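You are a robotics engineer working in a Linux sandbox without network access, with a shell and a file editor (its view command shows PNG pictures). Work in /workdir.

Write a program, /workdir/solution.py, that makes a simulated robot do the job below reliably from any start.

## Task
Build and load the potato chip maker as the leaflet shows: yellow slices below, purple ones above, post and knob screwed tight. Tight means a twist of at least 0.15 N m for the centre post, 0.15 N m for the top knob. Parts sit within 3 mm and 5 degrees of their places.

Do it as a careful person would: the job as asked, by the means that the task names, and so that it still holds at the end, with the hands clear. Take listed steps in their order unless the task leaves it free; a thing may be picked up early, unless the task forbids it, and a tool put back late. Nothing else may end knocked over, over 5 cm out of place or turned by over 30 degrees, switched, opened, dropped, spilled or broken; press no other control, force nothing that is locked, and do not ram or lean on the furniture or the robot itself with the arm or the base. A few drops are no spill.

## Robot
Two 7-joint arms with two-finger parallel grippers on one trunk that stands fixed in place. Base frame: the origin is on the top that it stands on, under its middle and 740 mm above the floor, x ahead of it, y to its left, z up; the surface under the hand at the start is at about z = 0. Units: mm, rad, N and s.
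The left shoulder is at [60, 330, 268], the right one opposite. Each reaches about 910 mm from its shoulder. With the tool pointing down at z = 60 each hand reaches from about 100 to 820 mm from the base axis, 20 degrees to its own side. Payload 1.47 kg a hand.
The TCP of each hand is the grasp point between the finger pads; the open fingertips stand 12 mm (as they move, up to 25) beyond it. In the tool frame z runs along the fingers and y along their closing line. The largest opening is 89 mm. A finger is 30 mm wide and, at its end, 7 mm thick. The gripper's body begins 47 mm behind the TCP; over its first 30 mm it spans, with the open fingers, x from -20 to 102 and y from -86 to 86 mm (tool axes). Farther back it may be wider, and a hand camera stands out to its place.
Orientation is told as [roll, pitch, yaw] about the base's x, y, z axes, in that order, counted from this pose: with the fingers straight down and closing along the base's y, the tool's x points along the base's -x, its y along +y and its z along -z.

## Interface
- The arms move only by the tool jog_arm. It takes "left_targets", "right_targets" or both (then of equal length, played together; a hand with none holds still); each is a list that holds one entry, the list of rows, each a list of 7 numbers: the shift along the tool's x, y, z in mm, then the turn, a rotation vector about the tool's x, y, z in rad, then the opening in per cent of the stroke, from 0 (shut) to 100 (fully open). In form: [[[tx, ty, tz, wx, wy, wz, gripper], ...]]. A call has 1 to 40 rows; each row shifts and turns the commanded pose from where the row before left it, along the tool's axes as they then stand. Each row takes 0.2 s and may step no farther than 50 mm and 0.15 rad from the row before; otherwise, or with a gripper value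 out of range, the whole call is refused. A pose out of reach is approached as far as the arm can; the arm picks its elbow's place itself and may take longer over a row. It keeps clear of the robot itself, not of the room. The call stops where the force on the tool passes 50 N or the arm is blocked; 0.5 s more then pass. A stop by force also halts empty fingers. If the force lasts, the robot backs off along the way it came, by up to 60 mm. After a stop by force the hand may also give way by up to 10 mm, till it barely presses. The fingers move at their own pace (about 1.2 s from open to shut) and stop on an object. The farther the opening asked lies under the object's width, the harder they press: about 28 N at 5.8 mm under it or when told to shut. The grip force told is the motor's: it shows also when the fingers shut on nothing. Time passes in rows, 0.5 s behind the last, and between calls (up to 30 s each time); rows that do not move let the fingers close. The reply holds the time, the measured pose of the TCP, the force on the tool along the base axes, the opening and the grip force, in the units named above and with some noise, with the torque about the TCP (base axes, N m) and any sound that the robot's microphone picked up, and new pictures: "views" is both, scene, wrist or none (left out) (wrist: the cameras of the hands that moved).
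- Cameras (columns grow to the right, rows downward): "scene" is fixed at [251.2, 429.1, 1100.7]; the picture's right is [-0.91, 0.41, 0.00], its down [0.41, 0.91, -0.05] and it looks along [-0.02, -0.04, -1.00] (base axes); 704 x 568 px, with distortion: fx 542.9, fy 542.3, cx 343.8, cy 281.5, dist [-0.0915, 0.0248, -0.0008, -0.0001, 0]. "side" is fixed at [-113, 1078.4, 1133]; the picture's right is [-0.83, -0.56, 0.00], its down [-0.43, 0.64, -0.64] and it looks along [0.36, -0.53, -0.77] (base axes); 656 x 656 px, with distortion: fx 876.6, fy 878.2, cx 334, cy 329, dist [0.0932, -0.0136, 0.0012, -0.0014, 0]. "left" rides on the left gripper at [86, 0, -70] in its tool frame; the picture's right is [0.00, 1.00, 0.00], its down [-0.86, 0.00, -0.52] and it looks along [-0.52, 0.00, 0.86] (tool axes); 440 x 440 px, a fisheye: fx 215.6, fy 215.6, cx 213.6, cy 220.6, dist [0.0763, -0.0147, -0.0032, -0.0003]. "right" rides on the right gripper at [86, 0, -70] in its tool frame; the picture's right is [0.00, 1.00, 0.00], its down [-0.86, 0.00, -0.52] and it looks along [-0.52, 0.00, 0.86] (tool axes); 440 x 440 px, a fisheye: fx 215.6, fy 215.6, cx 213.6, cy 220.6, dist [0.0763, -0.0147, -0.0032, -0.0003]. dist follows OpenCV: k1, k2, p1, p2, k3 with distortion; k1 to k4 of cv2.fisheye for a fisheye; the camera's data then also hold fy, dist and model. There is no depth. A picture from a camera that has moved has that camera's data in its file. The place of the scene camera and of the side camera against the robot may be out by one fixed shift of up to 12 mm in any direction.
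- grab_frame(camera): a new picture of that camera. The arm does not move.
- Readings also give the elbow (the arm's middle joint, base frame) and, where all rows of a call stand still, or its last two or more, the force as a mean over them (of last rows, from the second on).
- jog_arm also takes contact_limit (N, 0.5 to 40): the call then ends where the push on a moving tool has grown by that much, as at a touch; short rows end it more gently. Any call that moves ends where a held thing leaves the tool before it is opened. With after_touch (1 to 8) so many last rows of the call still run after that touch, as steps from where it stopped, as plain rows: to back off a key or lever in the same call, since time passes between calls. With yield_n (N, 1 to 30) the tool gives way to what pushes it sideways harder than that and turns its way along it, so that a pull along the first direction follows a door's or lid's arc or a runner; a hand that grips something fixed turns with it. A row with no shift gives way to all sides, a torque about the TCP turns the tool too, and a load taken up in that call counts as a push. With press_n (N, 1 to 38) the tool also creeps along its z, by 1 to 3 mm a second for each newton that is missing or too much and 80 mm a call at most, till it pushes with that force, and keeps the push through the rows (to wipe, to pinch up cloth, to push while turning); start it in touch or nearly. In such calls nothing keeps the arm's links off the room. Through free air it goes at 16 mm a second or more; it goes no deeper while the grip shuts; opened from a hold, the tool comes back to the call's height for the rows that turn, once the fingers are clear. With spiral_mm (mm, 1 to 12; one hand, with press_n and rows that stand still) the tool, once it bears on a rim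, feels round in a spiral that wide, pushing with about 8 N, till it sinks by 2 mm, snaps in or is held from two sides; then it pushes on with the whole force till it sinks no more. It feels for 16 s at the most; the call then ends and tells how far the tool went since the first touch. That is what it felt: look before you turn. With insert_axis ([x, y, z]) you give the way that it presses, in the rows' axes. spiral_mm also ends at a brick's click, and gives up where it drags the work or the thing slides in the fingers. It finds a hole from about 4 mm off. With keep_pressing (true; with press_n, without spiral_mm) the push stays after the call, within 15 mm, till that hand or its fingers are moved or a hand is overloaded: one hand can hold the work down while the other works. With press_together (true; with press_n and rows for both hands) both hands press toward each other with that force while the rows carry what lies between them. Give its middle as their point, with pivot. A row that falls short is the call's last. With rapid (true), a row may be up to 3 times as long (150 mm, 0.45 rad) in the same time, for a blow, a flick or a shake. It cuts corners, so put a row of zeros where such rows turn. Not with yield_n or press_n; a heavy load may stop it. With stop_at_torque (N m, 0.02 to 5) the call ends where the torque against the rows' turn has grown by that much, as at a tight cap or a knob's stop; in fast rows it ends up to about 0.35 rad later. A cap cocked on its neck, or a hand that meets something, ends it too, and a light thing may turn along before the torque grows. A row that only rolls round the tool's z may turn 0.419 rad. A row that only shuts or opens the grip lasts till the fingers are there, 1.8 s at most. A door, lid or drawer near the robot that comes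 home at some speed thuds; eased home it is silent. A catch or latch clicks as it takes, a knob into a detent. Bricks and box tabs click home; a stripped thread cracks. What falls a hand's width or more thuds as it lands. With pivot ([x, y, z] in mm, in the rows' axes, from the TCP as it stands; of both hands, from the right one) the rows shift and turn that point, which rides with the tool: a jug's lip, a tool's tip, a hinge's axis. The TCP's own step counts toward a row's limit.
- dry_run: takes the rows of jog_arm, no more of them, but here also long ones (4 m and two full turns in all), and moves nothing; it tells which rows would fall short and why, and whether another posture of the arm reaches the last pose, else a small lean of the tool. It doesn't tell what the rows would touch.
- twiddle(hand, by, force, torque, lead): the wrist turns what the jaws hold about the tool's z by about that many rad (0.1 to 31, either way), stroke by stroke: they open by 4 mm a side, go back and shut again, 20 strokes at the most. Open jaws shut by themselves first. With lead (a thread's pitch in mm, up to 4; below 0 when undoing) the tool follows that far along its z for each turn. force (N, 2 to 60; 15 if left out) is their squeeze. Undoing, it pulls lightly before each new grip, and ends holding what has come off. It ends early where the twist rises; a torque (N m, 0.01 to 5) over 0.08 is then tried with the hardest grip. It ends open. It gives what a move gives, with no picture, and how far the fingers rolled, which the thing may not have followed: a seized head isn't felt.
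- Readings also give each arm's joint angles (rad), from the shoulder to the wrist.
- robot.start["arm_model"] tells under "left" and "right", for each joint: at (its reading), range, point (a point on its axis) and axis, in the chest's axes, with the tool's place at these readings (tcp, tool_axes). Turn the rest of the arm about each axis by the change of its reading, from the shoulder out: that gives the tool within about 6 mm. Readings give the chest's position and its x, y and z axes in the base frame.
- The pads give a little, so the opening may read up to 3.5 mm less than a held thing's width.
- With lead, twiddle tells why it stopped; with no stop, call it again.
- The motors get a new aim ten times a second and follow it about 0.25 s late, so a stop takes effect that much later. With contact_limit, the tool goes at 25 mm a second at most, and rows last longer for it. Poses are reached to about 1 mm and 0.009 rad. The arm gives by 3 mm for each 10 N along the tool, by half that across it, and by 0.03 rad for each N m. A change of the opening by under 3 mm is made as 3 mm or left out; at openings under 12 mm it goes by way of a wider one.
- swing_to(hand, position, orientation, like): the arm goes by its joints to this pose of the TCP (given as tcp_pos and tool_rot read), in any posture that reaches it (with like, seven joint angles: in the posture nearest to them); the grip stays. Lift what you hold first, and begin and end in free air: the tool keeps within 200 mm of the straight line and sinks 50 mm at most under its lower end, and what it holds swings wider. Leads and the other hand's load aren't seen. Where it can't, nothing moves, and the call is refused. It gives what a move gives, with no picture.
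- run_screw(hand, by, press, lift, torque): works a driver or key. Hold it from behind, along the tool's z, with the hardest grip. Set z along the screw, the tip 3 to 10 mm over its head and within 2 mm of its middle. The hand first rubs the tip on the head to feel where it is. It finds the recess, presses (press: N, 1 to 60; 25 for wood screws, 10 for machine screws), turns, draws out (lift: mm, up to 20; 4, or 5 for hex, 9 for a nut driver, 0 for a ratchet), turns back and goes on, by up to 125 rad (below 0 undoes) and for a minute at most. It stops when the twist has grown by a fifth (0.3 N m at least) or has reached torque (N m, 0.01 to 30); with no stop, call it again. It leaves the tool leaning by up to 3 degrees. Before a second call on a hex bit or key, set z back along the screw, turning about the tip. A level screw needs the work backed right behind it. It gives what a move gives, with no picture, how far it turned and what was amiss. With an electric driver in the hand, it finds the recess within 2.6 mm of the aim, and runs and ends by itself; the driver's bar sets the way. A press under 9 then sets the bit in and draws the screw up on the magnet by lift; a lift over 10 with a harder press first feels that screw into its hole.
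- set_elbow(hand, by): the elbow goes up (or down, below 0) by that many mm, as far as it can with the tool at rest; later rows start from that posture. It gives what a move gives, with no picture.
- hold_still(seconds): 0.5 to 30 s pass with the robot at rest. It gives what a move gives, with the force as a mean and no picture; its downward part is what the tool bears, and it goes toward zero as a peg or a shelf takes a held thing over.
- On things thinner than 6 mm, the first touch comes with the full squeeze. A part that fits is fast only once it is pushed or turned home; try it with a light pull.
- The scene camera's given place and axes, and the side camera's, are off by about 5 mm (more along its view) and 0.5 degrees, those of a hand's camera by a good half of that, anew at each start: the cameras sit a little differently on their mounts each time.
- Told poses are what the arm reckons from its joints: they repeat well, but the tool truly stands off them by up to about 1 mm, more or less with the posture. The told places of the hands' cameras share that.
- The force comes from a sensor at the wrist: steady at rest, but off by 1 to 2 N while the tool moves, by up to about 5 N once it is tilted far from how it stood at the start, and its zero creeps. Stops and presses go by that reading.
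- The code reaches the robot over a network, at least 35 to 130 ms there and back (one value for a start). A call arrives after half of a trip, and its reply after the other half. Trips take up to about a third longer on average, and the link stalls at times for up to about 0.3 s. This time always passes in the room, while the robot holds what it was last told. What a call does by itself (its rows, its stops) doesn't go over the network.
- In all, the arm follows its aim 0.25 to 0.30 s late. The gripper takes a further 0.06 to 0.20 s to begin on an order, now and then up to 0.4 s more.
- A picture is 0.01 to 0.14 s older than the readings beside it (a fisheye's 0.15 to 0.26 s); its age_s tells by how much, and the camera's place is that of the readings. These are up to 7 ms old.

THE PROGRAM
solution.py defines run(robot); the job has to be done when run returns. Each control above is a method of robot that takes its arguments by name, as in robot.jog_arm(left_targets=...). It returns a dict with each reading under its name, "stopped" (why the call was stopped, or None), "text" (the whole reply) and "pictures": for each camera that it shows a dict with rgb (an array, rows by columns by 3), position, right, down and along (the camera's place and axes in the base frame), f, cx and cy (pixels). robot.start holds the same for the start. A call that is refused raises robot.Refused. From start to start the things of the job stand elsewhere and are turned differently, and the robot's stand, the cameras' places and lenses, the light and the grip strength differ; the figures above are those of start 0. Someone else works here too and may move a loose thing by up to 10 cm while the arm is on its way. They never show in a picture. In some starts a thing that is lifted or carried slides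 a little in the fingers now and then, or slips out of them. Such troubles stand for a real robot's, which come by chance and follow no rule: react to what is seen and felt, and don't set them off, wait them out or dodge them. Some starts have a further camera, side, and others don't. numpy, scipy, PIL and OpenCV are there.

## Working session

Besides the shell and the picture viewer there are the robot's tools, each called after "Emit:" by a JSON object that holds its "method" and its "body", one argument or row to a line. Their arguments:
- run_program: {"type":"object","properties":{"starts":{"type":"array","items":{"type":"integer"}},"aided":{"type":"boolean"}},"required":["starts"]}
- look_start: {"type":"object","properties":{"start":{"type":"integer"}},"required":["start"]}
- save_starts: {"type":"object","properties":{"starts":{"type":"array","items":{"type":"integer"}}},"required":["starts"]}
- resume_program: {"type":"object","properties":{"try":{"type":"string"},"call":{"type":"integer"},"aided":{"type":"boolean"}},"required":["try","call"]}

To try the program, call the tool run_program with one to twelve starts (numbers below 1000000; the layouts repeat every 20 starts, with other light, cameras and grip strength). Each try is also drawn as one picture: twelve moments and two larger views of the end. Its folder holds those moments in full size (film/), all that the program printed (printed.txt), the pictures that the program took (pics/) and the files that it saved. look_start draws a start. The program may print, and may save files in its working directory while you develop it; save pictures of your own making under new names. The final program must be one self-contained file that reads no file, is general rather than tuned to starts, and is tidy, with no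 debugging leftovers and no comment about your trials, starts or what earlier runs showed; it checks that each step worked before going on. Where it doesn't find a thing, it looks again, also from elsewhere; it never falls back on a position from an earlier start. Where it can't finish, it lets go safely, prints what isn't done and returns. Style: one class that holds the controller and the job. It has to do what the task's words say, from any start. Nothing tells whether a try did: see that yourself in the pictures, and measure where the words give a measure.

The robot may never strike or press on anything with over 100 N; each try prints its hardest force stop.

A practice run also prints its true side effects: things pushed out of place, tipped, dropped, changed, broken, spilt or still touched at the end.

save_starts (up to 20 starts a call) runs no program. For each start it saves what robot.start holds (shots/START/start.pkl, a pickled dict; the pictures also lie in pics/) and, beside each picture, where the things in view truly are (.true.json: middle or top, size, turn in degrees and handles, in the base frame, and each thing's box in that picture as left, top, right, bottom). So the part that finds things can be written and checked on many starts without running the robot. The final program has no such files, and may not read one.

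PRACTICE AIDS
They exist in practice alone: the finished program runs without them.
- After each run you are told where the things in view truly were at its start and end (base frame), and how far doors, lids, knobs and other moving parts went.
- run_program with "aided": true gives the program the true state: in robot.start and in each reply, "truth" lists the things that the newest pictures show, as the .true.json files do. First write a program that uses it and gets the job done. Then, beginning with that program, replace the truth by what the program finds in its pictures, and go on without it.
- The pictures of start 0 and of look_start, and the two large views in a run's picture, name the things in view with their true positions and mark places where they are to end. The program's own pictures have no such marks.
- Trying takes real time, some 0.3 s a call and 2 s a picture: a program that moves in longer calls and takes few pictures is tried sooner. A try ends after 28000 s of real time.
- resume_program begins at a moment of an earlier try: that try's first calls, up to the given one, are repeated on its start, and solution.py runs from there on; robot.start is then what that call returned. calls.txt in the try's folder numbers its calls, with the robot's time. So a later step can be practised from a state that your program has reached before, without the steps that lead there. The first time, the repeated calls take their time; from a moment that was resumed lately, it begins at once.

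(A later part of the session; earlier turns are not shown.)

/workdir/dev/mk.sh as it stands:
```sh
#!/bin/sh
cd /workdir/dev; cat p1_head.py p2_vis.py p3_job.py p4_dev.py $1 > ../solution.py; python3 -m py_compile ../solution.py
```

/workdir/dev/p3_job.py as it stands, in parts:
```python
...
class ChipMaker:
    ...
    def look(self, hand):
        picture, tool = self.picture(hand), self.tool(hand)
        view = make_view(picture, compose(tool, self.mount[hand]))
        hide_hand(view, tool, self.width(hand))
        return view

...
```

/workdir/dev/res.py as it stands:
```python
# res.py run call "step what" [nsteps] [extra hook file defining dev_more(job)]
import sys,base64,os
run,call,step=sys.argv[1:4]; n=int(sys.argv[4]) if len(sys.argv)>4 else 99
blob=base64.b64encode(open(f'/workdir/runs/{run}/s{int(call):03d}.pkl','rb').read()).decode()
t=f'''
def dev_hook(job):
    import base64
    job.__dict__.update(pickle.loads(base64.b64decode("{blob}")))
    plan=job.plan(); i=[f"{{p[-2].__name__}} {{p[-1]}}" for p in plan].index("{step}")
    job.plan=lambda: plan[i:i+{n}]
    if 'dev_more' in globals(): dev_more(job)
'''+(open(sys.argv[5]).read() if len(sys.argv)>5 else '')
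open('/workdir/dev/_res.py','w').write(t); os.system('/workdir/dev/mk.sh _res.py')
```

Emit:
{"method": "run_program", "body": {
  "starts": [820,822,825,827,829,831,834,838]
}}

```text
start 820: the program ran to its end; ended at 836 s after 463 calls; force stops 0; side effects: none; picture: runs/082_start820/film.png
truly, at the start (base frame, mm): drip dish middle [322.0, 311.0, 21.0], turned 58.0 degrees; slotted ring middle [239.0, -54.0, 13.0], turned -89.0 degrees; yellow potato slice middle [214.0, 578.0, 28.0], turned -93.0 degrees; yellow potato slice middle [258.0, 576.0, 28.0], turned -93.0 degrees; yellow potato slice middle [302.0, 574.0, 28.0], turned -93.0 degrees; yellow potato slice middle [346.0, 571.0, 28.0], turned -93.0 degrees; yellow potato slice middle [390.0, 569.0, 28.0], turned -93.0 degrees; yellow potato slice middle [434.0, 566.0, 28.0], turned -93.0 degrees; slotted ring middle [389.0, 37.0, 13.0], turned -89.0 degrees; purple potato slice middle [218.0, 658.0, 28.0], turned -93.0 degrees; purple potato slice middle [262.0, 656.0, 28.0], turned -93.0 degrees; purple potato slice middle [306.0, 653.0, 28.0], turned -93.0 degrees; purple potato slice middle [350.0, 651.0, 28.0], turned -93.0 degrees; purple potato slice middle [394.0, 649.0, 28.0], turned -93.0 degrees; purple potato slice middle [438.0, 646.0, 28.0], turned -93.0 degrees; centre post middle [405.0, -93.0, 49.0], turned 91.0 degrees
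truly, at the end (base frame, mm): drip dish middle [323.0, 312.0, 21.0], turned 58.0 degrees; slotted ring middle [323.0, 311.0, 19.0], turned -33.0 degrees; yellow potato slice middle [214.0, 578.0, 28.0], turned -93.0 degrees; yellow potato slice middle [258.0, 576.0, 28.0], turned -93.0 degrees; yellow potato slice middle [302.0, 574.0, 28.0], turned -93.0 degrees; yellow potato slice middle [346.0, 571.0, 28.0], turned -93.0 degrees; yellow potato slice middle [390.0, 569.0, 28.0], turned -93.0 degrees; yellow potato slice middle [434.0, 566.0, 28.0], turned -93.0 degrees; slotted ring middle [323.0, 312.0, 95.0], turned -41.0 degrees; purple potato slice middle [218.0, 658.0, 28.0], turned -93.0 degrees; purple potato slice middle [262.0, 656.0, 28.0], turned -93.0 degrees; purple potato slice middle [306.0, 653.0, 28.0], turned -93.0 degrees; purple potato slice middle [350.0, 651.0, 28.0], turned -93.0 degrees; purple potato slice middle [394.0, 649.0, 28.0], turned -93.0 degrees; purple potato slice middle [438.0, 646.0, 28.0], turned -93.0 degrees; centre post middle [323.0, 312.0, 72.0], turned 142.0 degrees
Setback: the fingers met something on their way round the ring.
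Setback: the fingers met something on their way round the ring.
Setback: the fingers met something on their way round the ring.
Setback: the fingers met something on their way round the ring.
Setback: the fingers met something on their way round the ring.
Not done: lining up the slots of the two rings.

start 822: the program ran to its end; ended at 838 s after 476 calls; force stops 0; side effects: none; picture: runs/082_start822/film.png
truly, at the start (base frame, mm): drip dish middle [326.0, -33.0, 21.0], turned -166.0 degrees; slotted ring middle [243.0, -446.0, 13.0], turned -79.0 degrees; yellow potato slice middle [217.0, 249.0, 28.0], turned -85.0 degrees; yellow potato slice middle [261.0, 252.0, 28.0], turned -85.0 degrees; yellow potato slice middle [305.0, 256.0, 28.0], turned -85.0 degrees; yellow potato slice middle [349.0, 260.0, 28.0], turned -85.0 degrees; yellow potato slice middle [393.0, 263.0, 28.0], turned -85.0 degrees; yellow potato slice middle [436.0, 267.0, 28.0], turned -85.0 degrees; slotted ring middle [373.0, -328.0, 13.0], turned -79.0 degrees; purple potato slice middle [210.0, 328.0, 28.0], turned -85.0 degrees; purple potato slice middle [254.0, 332.0, 28.0], turned -85.0 degrees; purple potato slice middle [298.0, 336.0, 28.0], turned -85.0 degrees; purple potato slice middle [342.0, 339.0, 28.0], turned -85.0 degrees; purple potato slice middle [386.0, 343.0, 28.0], turned -85.0 degrees; purple potato slice middle [430.0, 347.0, 28.0], turned -85.0 degrees; centre post middle [413.0, -453.0, 49.0], turned 101.0 degrees
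truly, at the end (base frame, mm): drip dish middle [326.0, -33.0, 21.0], turned -166.0 degrees; slotted ring middle [326.0, -33.0, 19.0], turned 43.0 degrees; yellow potato slice middle [217.0, 249.0, 28.0], turned -85.0 degrees; yellow potato slice middle [261.0, 252.0, 28.0], turned -85.0 degrees; yellow potato slice middle [305.0, 256.0, 28.0], turned -85.0 degrees; yellow potato slice middle [349.0, 260.0, 28.0], turned -85.0 degrees; yellow potato slice middle [393.0, 263.0, 28.0], turned -85.0 degrees; yellow potato slice middle [436.0, 267.0, 28.0], turned -85.0 degrees; slotted ring middle [325.0, -33.0, 95.0], turned -72.0 degrees; purple potato slice middle [210.0, 328.0, 28.0], turned -85.0 degrees; purple potato slice middle [254.0, 332.0, 28.0], turned -85.0 degrees; purple potato slice middle [298.0, 336.0, 28.0], turned -85.0 degrees; purple potato slice middle [342.0, 339.0, 28.0], turned -85.0 degrees; purple potato slice middle [386.0, 343.0, 28.0], turned -85.0 degrees; purple potato slice middle [430.0, 347.0, 28.0], turned -85.0 degrees; centre post middle [326.0, -33.0, 72.0], turned -178.0 degrees
Setback: the fingers met something on their way round the ring.
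Setback: the fingers met something on their way round the ring.
Setback: the fingers met something on their way round the ring.
Setback: the fingers met something on their way round the ring.
Not done: lining up the slots of the two rings.

start 825: the program ran to its end; ended at 830 s after 475 calls; force stops 0; side effects: none; picture: runs/082_start825/film.png
truly, at the start (base frame, mm): drip dish middle [281.0, 147.0, 21.0], turned 54.0 degrees; slotted ring middle [234.0, -209.0, 13.0], turned -93.0 degrees; yellow potato slice middle [173.0, 512.0, 28.0], turned -98.0 degrees; yellow potato slice middle [217.0, 506.0, 28.0], turned -98.0 degrees; yellow potato slice middle [260.0, 500.0, 28.0], turned -98.0 degrees; yellow potato slice middle [304.0, 494.0, 28.0], turned -98.0 degrees; yellow potato slice middle [348.0, 488.0, 28.0], turned -98.0 degrees; yellow potato slice middle [391.0, 482.0, 28.0], turned -98.0 degrees; slotted ring middle [390.0, -128.0, 13.0], turned -93.0 degrees; purple potato slice middle [184.0, 591.0, 28.0], turned -98.0 degrees; purple potato slice middle [228.0, 585.0, 28.0], turned -98.0 degrees; purple potato slice middle [271.0, 579.0, 28.0], turned -98.0 degrees; purple potato slice middle [315.0, 573.0, 28.0], turned -98.0 degrees; purple potato slice middle [358.0, 567.0, 28.0], turned -98.0 degrees; purple potato slice middle [402.0, 561.0, 28.0], turned -98.0 degrees; centre post middle [397.0, -259.0, 49.0], turned 87.0 degrees
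truly, at the end (base frame, mm): drip dish middle [280.0, 147.0, 21.0], turned 55.0 degrees; slotted ring middle [281.0, 147.0, 95.0], turned -75.0 degrees; yellow potato slice middle [173.0, 512.0, 28.0], turned -98.0 degrees; yellow potato slice middle [217.0, 506.0, 28.0], turned -98.0 degrees; yellow potato slice middle [260.0, 500.0, 28.0], turned -98.0 degrees; yellow potato slice middle [304.0, 494.0, 28.0], turned -98.0 degrees; yellow potato slice middle [348.0, 488.0, 28.0], turned -98.0 degrees; yellow potato slice middle [391.0, 482.0, 28.0], turned -98.0 degrees; slotted ring middle [280.0, 147.0, 19.0], turned -66.0 degrees; purple potato slice middle [184.0, 591.0, 28.0], turned -98.0 degrees; purple potato slice middle [228.0, 585.0, 28.0], turned -98.0 degrees; purple potato slice middle [271.0, 579.0, 28.0], turned -98.0 degrees; purple potato slice middle [315.0, 573.0, 28.0], turned -98.0 degrees; purple potato slice middle [358.0, 567.0, 28.0], turned -98.0 degrees; purple potato slice middle [402.0, 561.0, 28.0], turned -98.0 degrees; centre post middle [280.0, 147.0, 72.0], turned 140.0 degrees
Setback: the fingers met something on their way round the ring.
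Setback: the fingers met something on their way round the ring.
Setback: the fingers met something on their way round the ring.
Setback: the fingers met something on their way round the ring.
Not done: lining up the slots of the two rings.

start 827: the program ran to its end; ended at 853 s after 499 calls; force stops 0; side effects: none; picture: runs/082_start827/film.png
truly, at the start (base frame, mm): drip dish middle [338.0, -75.0, 21.0], turned -14.0 degrees; slotted ring middle [259.0, -514.0, 13.0], turned -85.0 degrees; yellow potato slice middle [215.0, 209.0, 28.0], turned -83.0 degrees; yellow potato slice middle [259.0, 215.0, 28.0], turned -83.0 degrees; yellow potato slice middle [302.0, 220.0, 28.0], turned -83.0 degrees; yellow potato slice middle [346.0, 225.0, 28.0], turned -83.0 degrees; yellow potato slice middle [390.0, 231.0, 28.0], turned -83.0 degrees; yellow potato slice middle [433.0, 236.0, 28.0], turned -83.0 degrees; slotted ring middle [401.0, -412.0, 13.0], turned -85.0 degrees; purple potato slice middle [205.0, 288.0, 28.0], turned -83.0 degrees; purple potato slice middle [249.0, 294.0, 28.0], turned -83.0 degrees; purple potato slice middle [292.0, 299.0, 28.0], turned -83.0 degrees; purple potato slice middle [336.0, 305.0, 28.0], turned -83.0 degrees; purple potato slice middle [380.0, 310.0, 28.0], turned -83.0 degrees; purple potato slice middle [423.0, 316.0, 28.0], turned -83.0 degrees; centre post middle [427.0, -540.0, 49.0], turned 95.0 degrees
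truly, at the end (base frame, mm): drip dish middle [338.0, -76.0, 21.0], turned -14.0 degrees; slotted ring middle [338.0, -77.0, 95.0], turned 22.0 degrees; yellow potato slice middle [215.0, 209.0, 28.0], turned -83.0 degrees; yellow potato slice middle [259.0, 215.0, 28.0], turned -83.0 degrees; yellow potato slice middle [302.0, 220.0, 28.0], turned -83.0 degrees; yellow potato slice middle [346.0, 225.0, 28.0], turned -83.0 degrees; yellow potato slice middle [390.0, 231.0, 28.0], turned -83.0 degrees; yellow potato slice middle [433.0, 236.0, 28.0], turned -83.0 degrees; slotted ring middle [337.0, -77.0, 19.0], turned -24.0 degrees; purple potato slice middle [205.0, 288.0, 28.0], turned -83.0 degrees; purple potato slice middle [249.0, 294.0, 28.0], turned -83.0 degrees; purple potato slice middle [292.0, 299.0, 28.0], turned -83.0 degrees; purple potato slice middle [336.0, 305.0, 28.0], turned -83.0 degrees; purple potato slice middle [380.0, 310.0, 28.0], turned -83.0 degrees; purple potato slice middle [423.0, 316.0, 28.0], turned -83.0 degrees; centre post middle [338.0, -76.0, 72.0], turned 147.0 degrees
Setback: the fingers met something on their way round the ring.
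Setback: the fingers met something on their way round the ring.
Setback: the fingers met something on their way round the ring.
Setback: the fingers met something on their way round the ring.
Not done: lining up the slots of the two rings.

start 829: the program ran to its end; ended at 856 s after 490 calls; force stops 0; side effects: none; picture: runs/082_start829/film.png
truly, at the start (base frame, mm): drip dish middle [357.0, 194.0, 21.0], turned -19.0 degrees; slotted ring middle [270.0, -244.0, 13.0], turned -100.0 degrees; yellow potato slice middle [226.0, 488.0, 28.0], turned -101.0 degrees; yellow potato slice middle [269.0, 480.0, 28.0], turned -101.0 degrees; yellow potato slice middle [312.0, 471.0, 28.0], turned -101.0 degrees; yellow potato slice middle [355.0, 463.0, 28.0], turned -101.0 degrees; yellow potato slice middle [399.0, 455.0, 28.0], turned -101.0 degrees; yellow potato slice middle [442.0, 447.0, 28.0], turned -101.0 degrees; slotted ring middle [434.0, -183.0, 13.0], turned -100.0 degrees; purple potato slice middle [241.0, 566.0, 28.0], turned -101.0 degrees; purple potato slice middle [284.0, 558.0, 28.0], turned -101.0 degrees; purple potato slice middle [327.0, 550.0, 28.0], turned -101.0 degrees; purple potato slice middle [370.0, 542.0, 28.0], turned -101.0 degrees; purple potato slice middle [413.0, 533.0, 28.0], turned -101.0 degrees; purple potato slice middle [457.0, 525.0, 28.0], turned -101.0 degrees; centre post middle [425.0, -313.0, 49.0], turned 80.0 degrees
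truly, at the end (base frame, mm): drip dish middle [355.0, 198.0, 21.0], turned -21.0 degrees; slotted ring middle [355.0, 198.0, 95.0], turned -67.0 degrees; yellow potato slice middle [226.0, 488.0, 28.0], turned -101.0 degrees; yellow potato slice middle [269.0, 480.0, 28.0], turned -101.0 degrees; yellow potato slice middle [312.0, 471.0, 28.0], turned -101.0 degrees; yellow potato slice middle [355.0, 463.0, 28.0], turned -101.0 degrees; yellow potato slice middle [399.0, 455.0, 28.0], turned -101.0 degrees; yellow potato slice middle [442.0, 447.0, 28.0], turned -101.0 degrees; slotted ring middle [355.0, 198.0, 19.0], turned -55.0 degrees; purple potato slice middle [241.0, 566.0, 28.0], turned -101.0 degrees; purple potato slice middle [284.0, 558.0, 28.0], turned -101.0 degrees; purple potato slice middle [327.0, 550.0, 28.0], turned -101.0 degrees; purple potato slice middle [370.0, 542.0, 28.0], turned -101.0 degrees; purple potato slice middle [413.0, 533.0, 28.0], turned -101.0 degrees; purple potato slice middle [457.0, 525.0, 28.0], turned -101.0 degrees; centre post middle [355.0, 198.0, 72.0], turned 129.0 degrees
Setback: the fingers met something on their way round the ring.
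Setback: the fingers met something on their way round the ring.
Setback: the fingers met something on their way round the ring.
Setback: the fingers met something on their way round the ring.
Not done: lining up the slots of the two rings.

start 831: the program ran to its end; ended at 861 s after 500 calls; force stops 0; side effects: none; picture: runs/082_start831/film.png
truly, at the start (base frame, mm): drip dish middle [340.0, 137.0, 21.0], turned 78.0 degrees; slotted ring middle [234.0, -412.0, 13.0], turned -87.0 degrees; yellow potato slice middle [226.0, 325.0, 28.0], turned -88.0 degrees; yellow potato slice middle [270.0, 326.0, 28.0], turned -88.0 degrees; yellow potato slice middle [313.0, 328.0, 28.0], turned -88.0 degrees; yellow potato slice middle [357.0, 329.0, 28.0], turned -88.0 degrees; yellow potato slice middle [401.0, 331.0, 28.0], turned -88.0 degrees; yellow potato slice middle [445.0, 332.0, 28.0], turned -88.0 degrees; slotted ring middle [380.0, -316.0, 13.0], turned -87.0 degrees; purple potato slice middle [223.0, 405.0, 28.0], turned -88.0 degrees; purple potato slice middle [267.0, 406.0, 28.0], turned -88.0 degrees; purple potato slice middle [311.0, 407.0, 28.0], turned -88.0 degrees; purple potato slice middle [355.0, 409.0, 28.0], turned -88.0 degrees; purple potato slice middle [399.0, 410.0, 28.0], turned -88.0 degrees; purple potato slice middle [443.0, 412.0, 28.0], turned -88.0 degrees; centre post middle [401.0, -445.0, 49.0], turned 93.0 degrees
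truly, at the end (base frame, mm): drip dish middle [341.0, 137.0, 21.0], turned 78.0 degrees; slotted ring middle [341.0, 138.0, 19.0], turned -4.0 degrees; yellow potato slice middle [226.0, 325.0, 28.0], turned -88.0 degrees; yellow potato slice middle [270.0, 326.0, 28.0], turned -88.0 degrees; yellow potato slice middle [313.0, 328.0, 28.0], turned -88.0 degrees; yellow potato slice middle [357.0, 329.0, 28.0], turned -88.0 degrees; yellow potato slice middle [401.0, 331.0, 28.0], turned -88.0 degrees; yellow potato slice middle [445.0, 332.0, 28.0], turned -88.0 degrees; slotted ring middle [340.0, 137.0, 95.0], turned -15.0 degrees; purple potato slice middle [223.0, 405.0, 28.0], turned -88.0 degrees; purple potato slice middle [267.0, 406.0, 28.0], turned -88.0 degrees; purple potato slice middle [311.0, 407.0, 28.0], turned -88.0 degrees; purple potato slice middle [355.0, 409.0, 28.0], turned -88.0 degrees; purple potato slice middle [399.0, 410.0, 28.0], turned -88.0 degrees; purple potato slice middle [443.0, 412.0, 28.0], turned -88.0 degrees; centre post middle [341.0, 137.0, 72.0], turned 174.0 degrees
Setback: the knob was moved.
Setback: the fingers met something on their way round the ring.
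Setback: the fingers met something on their way round the ring.
Setback: the fingers met something on their way round the ring.
Setback: the fingers met something on their way round the ring.
Not done: lining up the slots of the two rings.

start 834: the program ran to its end; ended at 817 s after 478 calls; force stops 0; side effects: none; picture: runs/082_start834/film.png
truly, at the start (base frame, mm): drip dish middle [328.0, 3.0, 21.0], turned -93.0 degrees; slotted ring middle [236.0, -413.0, 13.0], turned -90.0 degrees; yellow potato slice middle [240.0, 294.0, 28.0], turned -85.0 degrees; yellow potato slice middle [284.0, 298.0, 28.0], turned -85.0 degrees; yellow potato slice middle [328.0, 302.0, 28.0], turned -85.0 degrees; yellow potato slice middle [372.0, 306.0, 28.0], turned -85.0 degrees; yellow potato slice middle [416.0, 310.0, 28.0], turned -85.0 degrees; yellow potato slice middle [459.0, 314.0, 28.0], turned -85.0 degrees; slotted ring middle [385.0, -322.0, 13.0], turned -90.0 degrees; purple potato slice middle [233.0, 374.0, 28.0], turned -85.0 degrees; purple potato slice middle [277.0, 378.0, 28.0], turned -85.0 degrees; purple potato slice middle [321.0, 382.0, 28.0], turned -85.0 degrees; purple potato slice middle [365.0, 386.0, 28.0], turned -85.0 degrees; purple potato slice middle [408.0, 390.0, 28.0], turned -85.0 degrees; purple potato slice middle [452.0, 394.0, 28.0], turned -85.0 degrees; centre post middle [401.0, -452.0, 49.0], turned 90.0 degrees
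truly, at the end (base frame, mm): drip dish middle [328.0, 4.0, 21.0], turned -92.0 degrees; slotted ring middle [328.0, 4.0, 19.0], turned -20.0 degrees; yellow potato slice middle [240.0, 294.0, 28.0], turned -85.0 degrees; yellow potato slice middle [284.0, 298.0, 28.0], turned -85.0 degrees; yellow potato slice middle [328.0, 302.0, 28.0], turned -85.0 degrees; yellow potato slice middle [372.0, 306.0, 28.0], turned -85.0 degrees; yellow potato slice middle [416.0, 310.0, 28.0], turned -85.0 degrees; yellow potato slice middle [459.0, 314.0, 28.0], turned -85.0 degrees; slotted ring middle [328.0, 4.0, 95.0], turned -29.0 degrees; purple potato slice middle [233.0, 374.0, 28.0], turned -85.0 degrees; purple potato slice middle [277.0, 378.0, 28.0], turned -85.0 degrees; purple potato slice middle [321.0, 382.0, 28.0], turned -85.0 degrees; purple potato slice middle [365.0, 386.0, 28.0], turned -85.0 degrees; purple potato slice middle [408.0, 390.0, 28.0], turned -85.0 degrees; purple potato slice middle [452.0, 394.0, 28.0], turned -85.0 degrees; centre post middle [328.0, 4.0, 72.0], turned 172.0 degrees
Setback: the fingers met something on their way round the ring.
Setback: the fingers met something on their way round the ring.
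Setback: the fingers met something on their way round the ring.
Setback: the fingers met something on their way round the ring.
Not done: lining up the slots of the two rings.

start 838: the program ran to its end; ended at 959 s after 621 calls; force stops 0; side effects: none; picture: runs/082_start838/film.png
truly, at the start (base frame, mm): drip dish middle [343.0, 99.0, 21.0], turned 169.0 degrees; slotted ring middle [255.0, -406.0, 13.0], turned -92.0 degrees; yellow potato slice middle [244.0, 330.0, 28.0], turned -86.0 degrees; yellow potato slice middle [288.0, 333.0, 28.0], turned -86.0 degrees; yellow potato slice middle [332.0, 337.0, 28.0], turned -86.0 degrees; yellow potato slice middle [375.0, 340.0, 28.0], turned -86.0 degrees; yellow potato slice middle [419.0, 343.0, 28.0], turned -86.0 degrees; yellow potato slice middle [463.0, 347.0, 28.0], turned -86.0 degrees; slotted ring middle [407.0, -321.0, 13.0], turned -92.0 degrees; purple potato slice middle [238.0, 410.0, 28.0], turned -86.0 degrees; purple potato slice middle [282.0, 413.0, 28.0], turned -86.0 degrees; purple potato slice middle [326.0, 417.0, 28.0], turned -86.0 degrees; purple potato slice middle [369.0, 420.0, 28.0], turned -86.0 degrees; purple potato slice middle [413.0, 423.0, 28.0], turned -86.0 degrees; purple potato slice middle [457.0, 426.0, 28.0], turned -86.0 degrees; centre post middle [418.0, -451.0, 49.0], turned 88.0 degrees
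truly, at the end (base frame, mm): drip dish middle [341.0, 99.0, 21.0], turned 172.0 degrees; slotted ring middle [341.0, 99.0, 19.0], turned -7.0 degrees; yellow potato slice middle [244.0, 330.0, 28.0], turned -86.0 degrees; yellow potato slice middle [288.0, 333.0, 28.0], turned -86.0 degrees; yellow potato slice middle [332.0, 337.0, 28.0], turned -86.0 degrees; yellow potato slice middle [375.0, 340.0, 28.0], turned -86.0 degrees; yellow potato slice middle [419.0, 343.0, 28.0], turned -86.0 degrees; yellow potato slice middle [463.0, 347.0, 28.0], turned -86.0 degrees; slotted ring middle [341.0, 99.0, 95.0], turned -16.0 degrees; purple potato slice middle [238.0, 410.0, 28.0], turned -86.0 degrees; purple potato slice middle [282.0, 413.0, 28.0], turned -86.0 degrees; purple potato slice middle [326.0, 417.0, 28.0], turned -86.0 degrees; purple potato slice middle [369.0, 420.0, 28.0], turned -86.0 degrees; purple potato slice middle [413.0, 423.0, 28.0], turned -86.0 degrees; purple potato slice middle [457.0, 426.0, 28.0], turned -86.0 degrees; centre post middle [341.0, 99.0, 72.0], turned 176.0 degrees
Setback: the knob does not go onto its stud.
Setback: the fingers met something on their way round the ring.
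Setback: the fingers met something on their way round the ring.
Setback: the fingers met something on their way round the ring.
Setback: the fingers met something on their way round the ring.
Not done: lining up the slots of the two rings.
```

```bash
cd /workdir && cp dev/final_v5.py solution.py; n=$(ls runs | tail -1 | cut -c1-3); for r in runs/${n}_*; do echo $r; sed -n '/STEP line_up/,$p' $r/log.txt | grep -E "skew|turned|stroke|SETBACK|Trace" | cut -c1-170; done
```

```text
runs/082_start820
[299 528.4] skew -10.32
[315 561.2] SETBACK the fingers met something on their way round the ring
[328 586.9] stroke 1.59 [322.54 311.2  117.7 ] [-0.1, -1.0, 0.6] [0.12, 0.0, -0.11]
[333 595.6] stroke 0.06 [322.6  311.77 118.25] [0.9, -1.3, 0.0] [0.15, 0.11, -0.07]
[339 604.2] skew -10.3
[352 634.3] SETBACK the fingers met something on their way round the ring
[365 659.9] stroke 1.59 [322.7  311.23 117.4 ] [-0.2, -0.6, 0.6] [0.12, 0.05, -0.15]
[370 668.2] stroke 0.01 [322.61 311.4  118.05] [-0.3, -0.7, 0.6] [0.18, 0.03, -0.15]
[376 676.8] skew -9.65
[393 711.2] SETBACK the fingers met something on their way round the ring
[407 737.5] stroke 1.59 [322.37 311.23 117.75] [-1.5, 0.4, 0.8] [0.05, -0.09, -0.09]
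[412 745.4] stroke 0.01 [322.45 311.16 118.2 ] [-0.2, -1.0, 0.1] [0.15, 0.04, -0.19]
[418 753.7] skew -9.51
[434 786.3] SETBACK the fingers met something on their way round the ring
[449 813.0] stroke 1.59 [322.45 311.46 117.1 ] [0.1, -1.1, 0.7] [0.13, 0.06, -0.2]
[454 821.2] stroke 0.01 [322.62 311.6  118.35] [0.2, -0.8, 0.6] [0.16, 0.04, -0.14]
[460 830.0] skew -8.96
runs/082_start822
[295 520.1] skew 5.45
[312 552.2] SETBACK the fingers met something on their way round the ring
[325 577.1] stroke 1.44 [326.62 -32.68 118.2 ] [0.2, 0.2, 0.8] [-0.06, 0.1, -0.14]
[330 585.2] stroke 0.02 [326.52 -32.58 117.9 ] [-0.1, 0.8, 1.8] [-0.04, -0.01, -0.13]
[336 593.5] skew 5.26
[355 627.6] SETBACK the fingers met something on their way round the ring
[368 654.2] stroke 1.68 [327.26 -33.75 118.  ] [0.1, -0.5, 0.8] [-0.04, 0.06, -0.14]
[376 664.9] stroke 0.03 [326.74 -32.61 118.1 ] [-0.5, 2.0, 1.8] [0.01, 0.05, -0.2]
[382 673.8] skew 5.16
[401 709.4] SETBACK the fingers met something on their way round the ring
[417 738.6] stroke 1.68 [327.58 -33.9  118.1 ] [-0.3, 0.4, 0.7] [-0.01, -0.01, -0.14]
[425 749.2] stroke 0.03 [326.36 -33.05 118.75] [-0.3, 1.7, 1.1] [-0.02, 0.08, -0.19]
[431 757.6] skew 5.26
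[449 790.9] SETBACK the fingers met something on their way round the ring
[462 816.3] stroke 1.46 [327.28 -33.04 118.65] [0.8, 0.6, 0.9] [-0.11, -0.02, -0.12]
[467 824.4] stroke 0.03 [327.07 -32.66 118.5 ] [-0.7, 1.7, 1.1] [-0.04, 0.0, -0.08]
[473 832.4] skew 5.78
runs/082_start825
[306 522.3] skew -10.13
[319 551.3] SETBACK the fingers met something on their way round the ring
[332 576.8] stroke 1.59 [279.68 147.22 118.05] [0.3, 0.1, 0.1] [0.06, 0.08, -0.06]
[337 584.8] stroke 0.02 [279.53 147.12 118.2 ] [-0.5, -1.2, -0.1] [0.06, 0.02, -0.12]
[343 592.9] skew -9.85
[361 626.9] SETBACK the fingers met something on their way round the ring
[377 655.0] stroke 1.59 [279.49 147.34 117.95] [0.5, -0.2, 0.4] [0.09, 0.03, -0.1]
[383 663.8] stroke 0.02 [279.43 147.14 118.35] [-0.8, -0.9, 0.2] [0.08, -0.02, -0.09]
[389 672.6] skew -10.05
[405 704.3] SETBACK the fingers met something on their way round the ring
[418 729.6] stroke 1.57 [279.21 147.54 117.8 ] [-0.4, -0.4, 0.4] [0.08, -0.02, -0.12]
[423 737.4] stroke 0.02 [279.26 147.34 118.15] [-0.5, -0.1, 0.5] [0.11, 0.11, -0.12]
[429 745.8] skew -8.9
[444 776.2] SETBACK the fingers met something on their way round the ring
[460 804.4] stroke 1.59 [278.96 147.95 118.2 ] [-0.5, 0.2, 0.8] [0.15, 0.05, -0.15]
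[466 813.4] stroke 0.03 [278.7  147.67 117.7 ] [-0.1, -1.3, 0.4] [0.14, 0.0, -0.11]
[472 822.5] skew -8.37
runs/082_start827
[318 538.5] skew -13.59
[334 570.1] SETBACK the fingers met something on their way round the ring
[350 597.6] stroke 1.59 [337.6  -75.53 117.2 ] [0.0, 0.3, 0.8] [-0.04, -0.05, -0.11]
[358 609.1] stroke 0.07 [337.44 -75.21 117.75] [-0.8, 1.4, 0.1] [-0.08, -0.05, -0.06]
[364 617.0] skew -14.26
[381 650.9] SETBACK the fingers met something on their way round the ring
[394 676.4] stroke 1.58 [337.04 -75.66 118.35] [0.4, 0.2, 0.4] [-0.04, 0.0, -0.13]
[402 687.7] stroke 0.07 [336.99 -75.51 117.8 ] [0.3, 0.5, 0.6] [-0.04, -0.04, -0.06]
[408 696.2] skew -14.15
[423 727.0] SETBACK the fingers met something on their way round the ring
[437 752.5] stroke 1.57 [336.49 -75.72 117.95] [-0.1, 0.5, 0.1] [-0.04, 0.01, -0.12]
[445 762.5] stroke 0.02 [336.63 -76.16 117.6 ] [0.2, -0.3, 0.5] [-0.08, -0.06, -0.13]
[451 770.8] skew -12.65
[467 802.8] SETBACK the fingers met something on their way round the ring
[482 829.1] stroke 1.59 [337.22 -75.87 117.8 ] [-0.4, 0.0, 0.5] [-0.03, 0.01, -0.12]
[490 839.5] stroke 0.02 [337.82 -75.41 117.35] [-0.1, 0.2, 0.4] [-0.04, -0.04, -0.11]
[496 847.5] skew -13.16
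runs/082_start829
[308 531.7] skew -12.04
[327 565.9] SETBACK the fingers met something on their way round the ring
[343 593.6] stroke 1.59 [356.03 195.35 118.5 ] [0.7, 0.7, 0.6] [0.03, 0.05, -0.12]
[348 603.4] stroke 0.21 [355.99 195.74 117.55] [0.3, 0.1, 0.6] [0.04, 0.07, -0.14]
[354 611.3] skew -11.61
[372 644.1] SETBACK the fingers met something on their way round the ring
[385 669.4] stroke 1.45 [356.03 196.49 117.75] [1.0, 0.9, 0.5] [0.03, 0.07, -0.14]
[390 679.5] stroke 0.21 [356.34 195.94 117.95] [-0.4, 0.2, -0.3] [-0.05, 0.04, -0.13]
[396 687.8] skew -12.59
[413 720.1] SETBACK the fingers met something on their way round the ring
[428 746.9] stroke 1.48 [355.61 197.12 118.  ] [-0.4, 0.5, -0.1] [0.0, 0.08, -0.11]
[433 758.1] stroke 0.27 [355.95 196.95 118.5 ] [-0.2, -0.3, 0.1] [0.01, 0.14, -0.11]
[439 766.1] skew -13.99
[457 799.4] SETBACK the fingers met something on their way round the ring
[473 827.5] stroke 1.49 [355.51 198.55 117.65] [0.8, 1.6, -0.2] [-0.11, 0.16, -0.12]
[481 841.3] stroke 0.28 [355.59 197.88 118.1 ] [1.1, -0.5, 0.0] [-0.02, 0.14, -0.11]
[487 849.5] skew -13.96
runs/082_start831
[325 547.1] skew -11.44
[338 576.8] SETBACK the fingers met something on their way round the ring
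[354 605.7] stroke 1.58 [340.6  136.68 117.65] [-0.2, 0.2, 0.9] [0.11, -0.02, -0.15]
[360 614.6] stroke 0.02 [340.82 136.66 117.9 ] [-0.3, -0.6, 0.5] [0.11, 0.0, -0.17]
[366 622.5] skew -11.19
[383 656.4] SETBACK the fingers met something on their way round the ring
[397 682.8] stroke 1.58 [340.64 137.09 118.  ] [0.1, -0.1, 0.9] [0.04, -0.02, -0.17]
[405 692.9] stroke 0.01 [340.8  137.11 118.6 ] [0.0, 0.7, 0.9] [0.04, -0.05, -0.14]
[411 701.4] skew -10.99
[427 733.3] SETBACK the fingers met something on their way round the ring
[442 760.6] stroke 1.6 [340.79 136.85 118.3 ] [0.5, -0.1, 1.1] [0.06, 0.02, -0.14]
[447 768.8] stroke 0.03 [340.37 137.3  117.6 ] [-0.5, 0.0, 0.8] [0.09, -0.06, -0.15]
[453 777.1] skew -11.72
[468 808.0] SETBACK the fingers met something on their way round the ring
[483 834.8] stroke 1.49 [340.76 137.95 117.95] [0.1, 0.3, 0.8] [0.11, -0.12, -0.1]
[491 845.6] stroke 0.03 [340.02 137.73 118.  ] [-0.4, -1.0, 0.7] [0.09, 0.06, -0.16]
[497 854.5] skew -11.17
runs/082_start834
[306 511.4] skew -8.03
[326 547.2] SETBACK the fingers met something on their way round the ring
[339 572.2] stroke 1.65 [329.22   3.68 117.85] [0.5, 0.5, 0.0] [-0.01, 0.02, -0.11]
[345 580.9] stroke 0.03 [328.79   2.97 118.15] [-0.8, -0.9, 0.2] [0.03, -0.01, -0.12]
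[351 589.1] skew -9.11
[369 621.5] SETBACK the fingers met something on their way round the ring
[382 646.7] stroke 1.62 [329.11   3.4  117.8 ] [-0.3, 0.5, 0.1] [-0.08, -0.06, -0.05]
[388 655.2] stroke 0.02 [328.98   2.68 118.1 ] [-0.6, -0.5, 0.0] [-0.02, 0.0, -0.14]
[394 663.4] skew -8.71
[408 693.1] SETBACK the fingers met something on their way round the ring
[424 720.9] stroke 1.65 [329.03   3.85 118.15] [0.7, 0.4, 0.1] [0.03, 0.06, -0.12]
[429 728.7] stroke 0.02 [328.63   3.04 117.45] [-0.7, -1.1, 1.0] [-0.04, 0.11, -0.08]
[435 736.6] skew -8.3
[448 765.0] SETBACK the fingers met something on their way round the ring
[461 791.8] stroke 1.81 [329.56   3.8  117.35] [0.6, 0.9, 0.3] [0.01, 0.06, -0.12]
[469 802.0] stroke 0.01 [328.92   3.06 118.2 ] [-0.7, -0.8, 0.5] [0.02, 0.04, -0.18]
[475 810.3] skew -8.11
runs/082_start838
[447 655.5] skew -7.78
[462 685.6] SETBACK the fingers met something on their way round the ring
[475 710.4] stroke 1.59 [340.5   99.16 118.05] [0.1, -0.4, 0.1] [0.0, 0.0, -0.08]
[480 718.2] stroke 0.02 [340.53  98.82 118.4 ] [-0.6, -0.5, 0.6] [-0.01, -0.03, -0.09]
[486 725.7] skew -7.81
[504 758.3] SETBACK the fingers met something on their way round the ring
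[517 783.9] stroke 1.59 [340.58  98.94 117.5 ] [0.4, -0.3, 0.3] [0.01, 0.03, 0.0]
[524 794.0] stroke 0.06 [340.35  98.94 118.05] [-0.1, -0.4, 0.5] [0.12, -0.06, 0.0]
[530 801.8] skew -8.11
[546 834.8] SETBACK the fingers met something on their way round the ring
[562 861.6] stroke 1.58 [340.68  98.5  117.6 ] [0.5, -0.1, 0.0] [0.1, 0.07, -0.19]
[568 870.8] stroke 0.08 [340.86  99.12 117.75] [0.4, 0.4, 0.3] [0.07, 0.11, -0.1]
[574 878.6] skew -8.32
[590 908.9] SETBACK the fingers met something on their way round the ring
[604 934.2] stroke 1.57 [340.49  99.46 118.25] [-0.4, -0.3, 0.4] [-0.02, -0.05, -0.13]
[612 945.0] stroke 0.08 [340.15  98.84 117.7 ] [-0.6, -1.3, 0.3] [0.08, -0.02, -0.13]
[618 953.2] skew -7.64
```

```bash
cd /workdir && for s in 820 825 831 834; do sed -n '/STEP line_up/,$p' runs/082_start$s/log.txt | grep -B2 "SETBACK" | cut -c1-200 | head -8; done; cat > dev/_m.py <<'EOF'
def dev_more(job):
    def watch(s,name,k,d):
        h='left' if 'left_targets' in k else 'right'
        if name=='jog_arm': print('    ',s.n,d[h+'_tcp_pos'],d[h+'_tool_rot'],d[h+'_width'],d[h+'_contact_force'],d[h+'_moment'],file=s.f)
    job.robot.watch=watch
    def stop(): 
        job.look('left'); job.robot.grab_frame(camera='scene'); raise KeyboardInterrupt
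    job.back_off=stop; job.park=lambda h:None
EOF
sed -i 's/i=\[f"{{p\[-2\].__name__}} {{p\[-1\]}}" for p in plan\]/i=[" ".join([p[1].__name__,*map(str,p[2:])]) for p in plan]/' dev/res.py; grep -n "plan=job" dev/res.py; ls runs/082_start825/s3*.pkl; grep STEP runs/082_start825/log.txt | head -12
```

```text
[302 532.2] stands [320.94 311.07 101.92] 1.0 0.82
[315 561.2]   jog_arm {'stopped': "stopped in row 4 (left hand): the force on the tool changed by as much as was asked"}
[315 561.2] SETBACK the fingers met something on their way round the ring
--
[342 608.0] stands [321.34 310.99 102.31] 1.0 0.78
[352 634.3]   jog_arm {'stopped': "stopped in row 3 (left hand): the force on the tool changed by as much as was asked"}
[352 634.3] SETBACK the fingers met something on their way round the ring
--
[309 526.0] stands [279.79 147.15 103.98] 1.0 0.84
[319 551.3]   jog_arm {'stopped': "stopped in row 3 (right hand): the force on the tool changed by as much as was asked"}
[319 551.3] SETBACK the fingers met something on their way round the ring
--
[346 596.4] stands [279.92 147.13 104.06] 1.0 0.9
[361 626.9]   jog_arm {'stopped': "stopped in row 4 (right hand): the force on the tool changed by as much as was asked"}
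[361 626.9] SETBACK the fingers met something on their way round the ring
--
[328 551.4] stands [339.75 136.38 104.1 ] 1.0 0.88
[338 576.8]   jog_arm {'stopped': "stopped in row 3 (right hand): the force on the tool changed by as much as was asked"}
[338 576.8] SETBACK the fingers met something on their way round the ring
--
[369 626.9] stands [340.18 136.46 104.14] 1.0 0.84
[383 656.4]   jog_arm {'stopped': "stopped in row 4 (right hand): the force on the tool changed by as much as was asked"}
[383 656.4] SETBACK the fingers met something on their way round the ring
--
[309 516.4] stands [328.64   3.   103.07] 1.0 0.89
[326 547.2]   jog_arm {'stopped': "stopped in row 4 (right hand): the force on the tool changed by as much as was asked"}
[326 547.2] SETBACK the fingers met something on their way round the ring
--
[354 592.6] stands [328.99   3.21 102.92] 1.0 0.88
[369 621.5]   jog_arm {'stopped': "stopped in row 4 (right hand): the force on the tool changed by as much as was asked"}
[369 621.5] SETBACK the fingers met something on their way round the ring
--
9:    plan=job.plan(); i=[" ".join([p[1].__name__,*map(str,p[2:])]) for p in plan].index("{step}")
runs/082_start825/s303.pkl
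runs/082_start825/s320.pkl
runs/082_start825/s362.pkl
[0 0] STEP calibrate left
[1 0.8] STEP calibrate right
[2 1.7] STEP put_ring 0
[35 55.0] STEP screw_on post
[129 224.5] STEP survey_ring 0
[133 230.4] STEP put_ring 1
[166 281.0] STEP screw_on knob
[303 517.5] STEP line_up
[320 552.7] STEP line_up
[362 628.3] STEP line_up
[406 705.8] STEP line_up
[445 777.6] STEP line_up
```

```bash
cd /workdir && sed -i "s/job.look('left'); job.robot.grab_frame(camera='scene'); raise KeyboardInterrupt/job.look('right'); job.failures[0]=99/" dev/_m.py && python3 dev/res.py 082_start825 303 "line_up" 1 dev/_m.py
```

```text
(no output)
```

Emit:
{"method": "resume_program", "body": {
  "try": "082_start825",
  "call": 303
}}

```text
start 825: the program ran to its end; ended at 558 s after 24 calls; force stops 0; side effects: none; picture: runs/083_start825/film.png
truly, at the start (base frame, mm): drip dish middle [281.0, 147.0, 21.0], turned 54.0 degrees; slotted ring middle [234.0, -209.0, 13.0], turned -93.0 degrees; yellow potato slice middle [173.0, 512.0, 28.0], turned -98.0 degrees; yellow potato slice middle [217.0, 506.0, 28.0], turned -98.0 degrees; yellow potato slice middle [260.0, 500.0, 28.0], turned -98.0 degrees; yellow potato slice middle [304.0, 494.0, 28.0], turned -98.0 degrees; yellow potato slice middle [348.0, 488.0, 28.0], turned -98.0 degrees; yellow potato slice middle [391.0, 482.0, 28.0], turned -98.0 degrees; slotted ring middle [390.0, -128.0, 13.0], turned -93.0 degrees; purple potato slice middle [184.0, 591.0, 28.0], turned -98.0 degrees; purple potato slice middle [228.0, 585.0, 28.0], turned -98.0 degrees; purple potato slice middle [271.0, 579.0, 28.0], turned -98.0 degrees; purple potato slice middle [315.0, 573.0, 28.0], turned -98.0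 degrees; purple potato slice middle [358.0, 567.0, 28.0], turned -98.0 degrees; purple potato slice middle [402.0, 561.0, 28.0], turned -98.0 degrees; centre post middle [397.0, -259.0, 49.0], turned 87.0 degrees
truly, at the end (base frame, mm): drip dish middle [280.0, 147.0, 21.0], turned 54.0 degrees; slotted ring middle [281.0, 147.0, 96.0], turned 12.0 degrees; yellow potato slice middle [173.0, 512.0, 28.0], turned -98.0 degrees; yellow potato slice middle [217.0, 506.0, 28.0], turned -98.0 degrees; yellow potato slice middle [260.0, 500.0, 28.0], turned -98.0 degrees; yellow potato slice middle [304.0, 494.0, 28.0], turned -98.0 degrees; yellow potato slice middle [348.0, 488.0, 28.0], turned -98.0 degrees; yellow potato slice middle [391.0, 482.0, 28.0], turned -98.0 degrees; slotted ring middle [281.0, 147.0, 19.0], turned -67.0 degrees; purple potato slice middle [184.0, 591.0, 28.0], turned -98.0 degrees; purple potato slice middle [228.0, 585.0, 28.0], turned -98.0 degrees; purple potato slice middle [271.0, 579.0, 28.0], turned -98.0 degrees; purple potato slice middle [315.0, 573.0, 28.0], turned -98.0 degrees; purple potato slice middle [358.0, 567.0, 28.0], turned -98.0 degrees; purple potato slice middle [402.0, 561.0, 28.0], turned -98.0 degrees; centre post middle [280.0, 147.0, 73.0], turned -132.0 degrees
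Setback: the fingers met something on their way round the ring.
CRASH steps)}.")
                       ~~~~~~~~~^^^^^^^^^^^^^^^^^^^^^^^^^^^^^^
  File "solution.py", line 1745, in <genexpr>
    print(f"Not done: {', '.join(name for name, _, _ in steps)}.")
                                          ^^^^^^^^^^
ValueError: not enough values to unpack (expected 3, got 2)
```

```bash
cd /workdir && cp dev/final_v5.py solution.py; r=runs/$(ls runs | tail -1); echo $r; cut -c1-200 $r/log.txt; ls $r/pics
```

```text
runs/083_start825
[0 0] STEP line_up
     1 [279.1, 148.4, 200.5] [0.0, -0.002, -0.449] 88.9 [0.2, -0.6, -0.3] [0.08, 0.04, 0.0]
     3 [242.9, 83.0, 220.9] [0.0, 0.0, -2.091] 88.9 [0.2, -0.4, -0.2] [0.05, 0.03, 0.01]
[3 522.3] see ring 1 [279.7 147.   86.4] 43.3 1.0 0.73
[3 522.3] leans [None, None, None, None, None, None]
[3 522.3] skew -10.19
     5 [278.4, 147.0, 192.1] [0.002, 0.005, -1.999] 44.4 [0.2, -0.2, -0.2] [0.03, 0.03, 0.01]
     6 [278.4, 147.0, 192.2] [0.002, 0.005, -1.999] 44.4 [0.3, -0.2, -0.3] [0.02, 0.05, 0.0]
[6 525.8] confirm dish [279.6 147.1   0. ] 0.0 1.0 1.0
[6 525.8] stands [279.62 147.31 103.87] 1.0 0.94
     7 [280.1, 146.2, 136.1] [0.002, 0.003, -1.999] 44.4 [0.0, -0.5, 0.0] [0.07, 0.02, 0.0]
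     8 [279.7, 147.5, 136.4] [-0.007, -0.005, -2.007] 44.4 [0.2, -0.5, -0.1] [0.08, 0.03, 0.0]
     9 [279.8, 147.5, 136.5] [-0.005, -0.006, -2.007] 44.4 [0.2, -0.4, -0.1] [0.06, 0.03, 0.0]
     10 [279.4, 148.0, 136.9] [0.005, -0.002, -0.429] 44.4 [0.2, -0.5, -0.5] [0.06, 0.02, 0.0]
     11 [279.6, 148.3, 137.1] [0.005, -0.002, -0.433] 44.4 [0.1, -0.5, -0.3] [0.08, 0.01, 0.01]
     12 [279.5, 145.8, 131.7] [-0.002, -0.002, -2.382] 44.4 [0.0, -0.1, 0.0] [0.01, 0.0, 0.0]
     13 [279.9, 147.1, 134.2] [-0.002, -0.002, -2.388] 44.4 [0.4, -0.7, -0.2] [0.1, 0.06, 0.0]
     14 [278.8, 147.1, 132.9] [0.005, 0.002, -2.388] 44.4 [0.5, -0.7, -0.2] [0.09, 0.08, 0.0]
     15 [279.7, 147.5, 133.3] [-0.002, -0.002, -2.379] 44.4 [0.2, -0.7, -0.5] [0.1, 0.03, 0.0]
     16 [279.9, 147.9, 133.1] [-0.002, -0.002, -2.379] 27.3 [0.6, -0.8, -0.2] [0.11, 0.05, -0.02]
     17 [279.0, 148.0, 133.5] [0.002, 0.003, -0.812] 27.3 [-3.1, -4.1, 7.4] [0.0, 0.13, -0.03]
     18 [279.0, 148.0, 133.5] [0.002, 0.003, -0.812] 34.3 [0.1, -0.6, -0.1] [0.09, 0.03, 0.0]
     19 [280.7, 146.4, 129.2] [-0.005, 0.0, -0.813] 34.3 [0.3, -0.3, -0.3] [0.04, 0.05, 0.01]
     20 [279.2, 147.9, 135.0] [0.004, -0.002, -0.814] 34.3 [0.9, -0.5, -0.1] [0.07, 0.12, 0.0]
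     21 [279.7, 146.4, 133.3] [0.004, -0.002, -0.814] 34.3 [0.4, -0.7, 0.0] [0.09, 0.07, 0.0]
     22 [279.8, 147.3, 133.8] [-0.003, 0.0, -0.819] 33.9 [0.5, -0.5, -0.3] [0.08, 0.08, 0.01]
[23 557.3]   jog_arm {'stopped': "stopped in row 4 (right hand): the force on the tool changed by as much as was asked"}
     23 [279.4, 146.9, 126.5] [-0.003, 0.0, -0.819] 33.9 [0.2, -0.4, 0.1] [0.07, -0.01, 0.0]
[23 557.3] SETBACK the fingers met something on their way round the ring
     24 [279.3, 147.0, 126.6] [-0.003, 0.0, -0.819] 34.3 [-0.1, -0.6, 0.0] [0.07, -0.01, 0.01]
[24 558.1] STEP put_back
[24 558.1] STEP <lambda> left
[24 558.1] STEP <lambda> right
Traceback (most recent call last):
  File "solution.py", line 1784, in run
    try: job.run()
         ~~~~~~~^^
  File "solution.py", line 1745, in run
    print(f"Not done: {', '.join(name for name, _, _ in steps)}.")
                       ~~~~~~~~~^^^^^^^^^^^^^^^^^^^^^^^^^^^^^^
  File "solution.py", line 1745, in <genexpr>
    print(f"Not done: {', '.join(name for name, _, _ in steps)}.")
                                          ^^^^^^^^^^
ValueError: not enough values to unpack (expected 3, got 2)
cpu 1
347_right.json
347_right.png
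350_right.json
350_right.png
353_right.json
353_right.png
357_right.json
357_right.png
359_right.json
359_right.png
372_right.json
372_right.png
```

```bash
cd /workdir && grep -B6 "STEP line_up" runs/082_start825/log.txt | head -7 | cut -c1-160 && cat > dev/probe3.py <<'EOF'
import numpy as np
def run(robot):
    s = robot.start
    h = min(('left', 'right'), key=lambda a: s[a + '_tcp_pos'][2])
    def jog(tag, rows, **k):
        d = robot.jog_arm(**{h + '_targets': [rows]}, views='wrist', **k)
        print(tag, d['stopped'] or '', d[h+'_contact_force'], round(np.degrees(d[h+'_tool_rot'][2]), 1), 'Mz', d[h+'_moment'][2], [(t['name'][-4:], t.get('yaw')) for t in d.get('truth') or [] if 'slice' not in t['name']])
    jog('start', [[0,0,s[h+'_tcp_pos'][2]-132,0,0,0,42]])
    jog('shut', [[0,0,0,0,0,0,0]])
    jog('press', [[0,0,3,0,0,0,0]])
    for i in range(16):
        jog('u', [[0,0,0,0,0,-0.012,0]]+[[0]*7]*2)
    jog('open', [[0,0,0,0,0,0,42]])
EOF
cp dev/probe3.py solution.py
```

```text
[292 503.2]   jog_arm {'stopped': 'stopped in row 27 (right hand): the torque grew by the amount asked; the commanded pose is now the measured one'}
[292 503.2] stroke 1.19 [279.62 147.43 117.6 ] [0.0, -0.7, 0.1] [0.12, 0.06, -0.08]
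[300 513.9]   jog_arm {'stopped': 'stopped in row 7 (right hand): the torque grew by the amount asked; the commanded pose is now the measured one'}
[300 513.9] stroke 0.02 [278.75 147.47 118.5 ] [-0.4, -0.7, 0.6] [0.09, 0.04, -0.1]
[303 517.5] confirm dish [280.1 147.3   0. ] 0.0 1.0 1.0
[303 517.5] stands [279.87 147.17 103.97] 1.0 0.89
[303 517.5] STEP line_up
```

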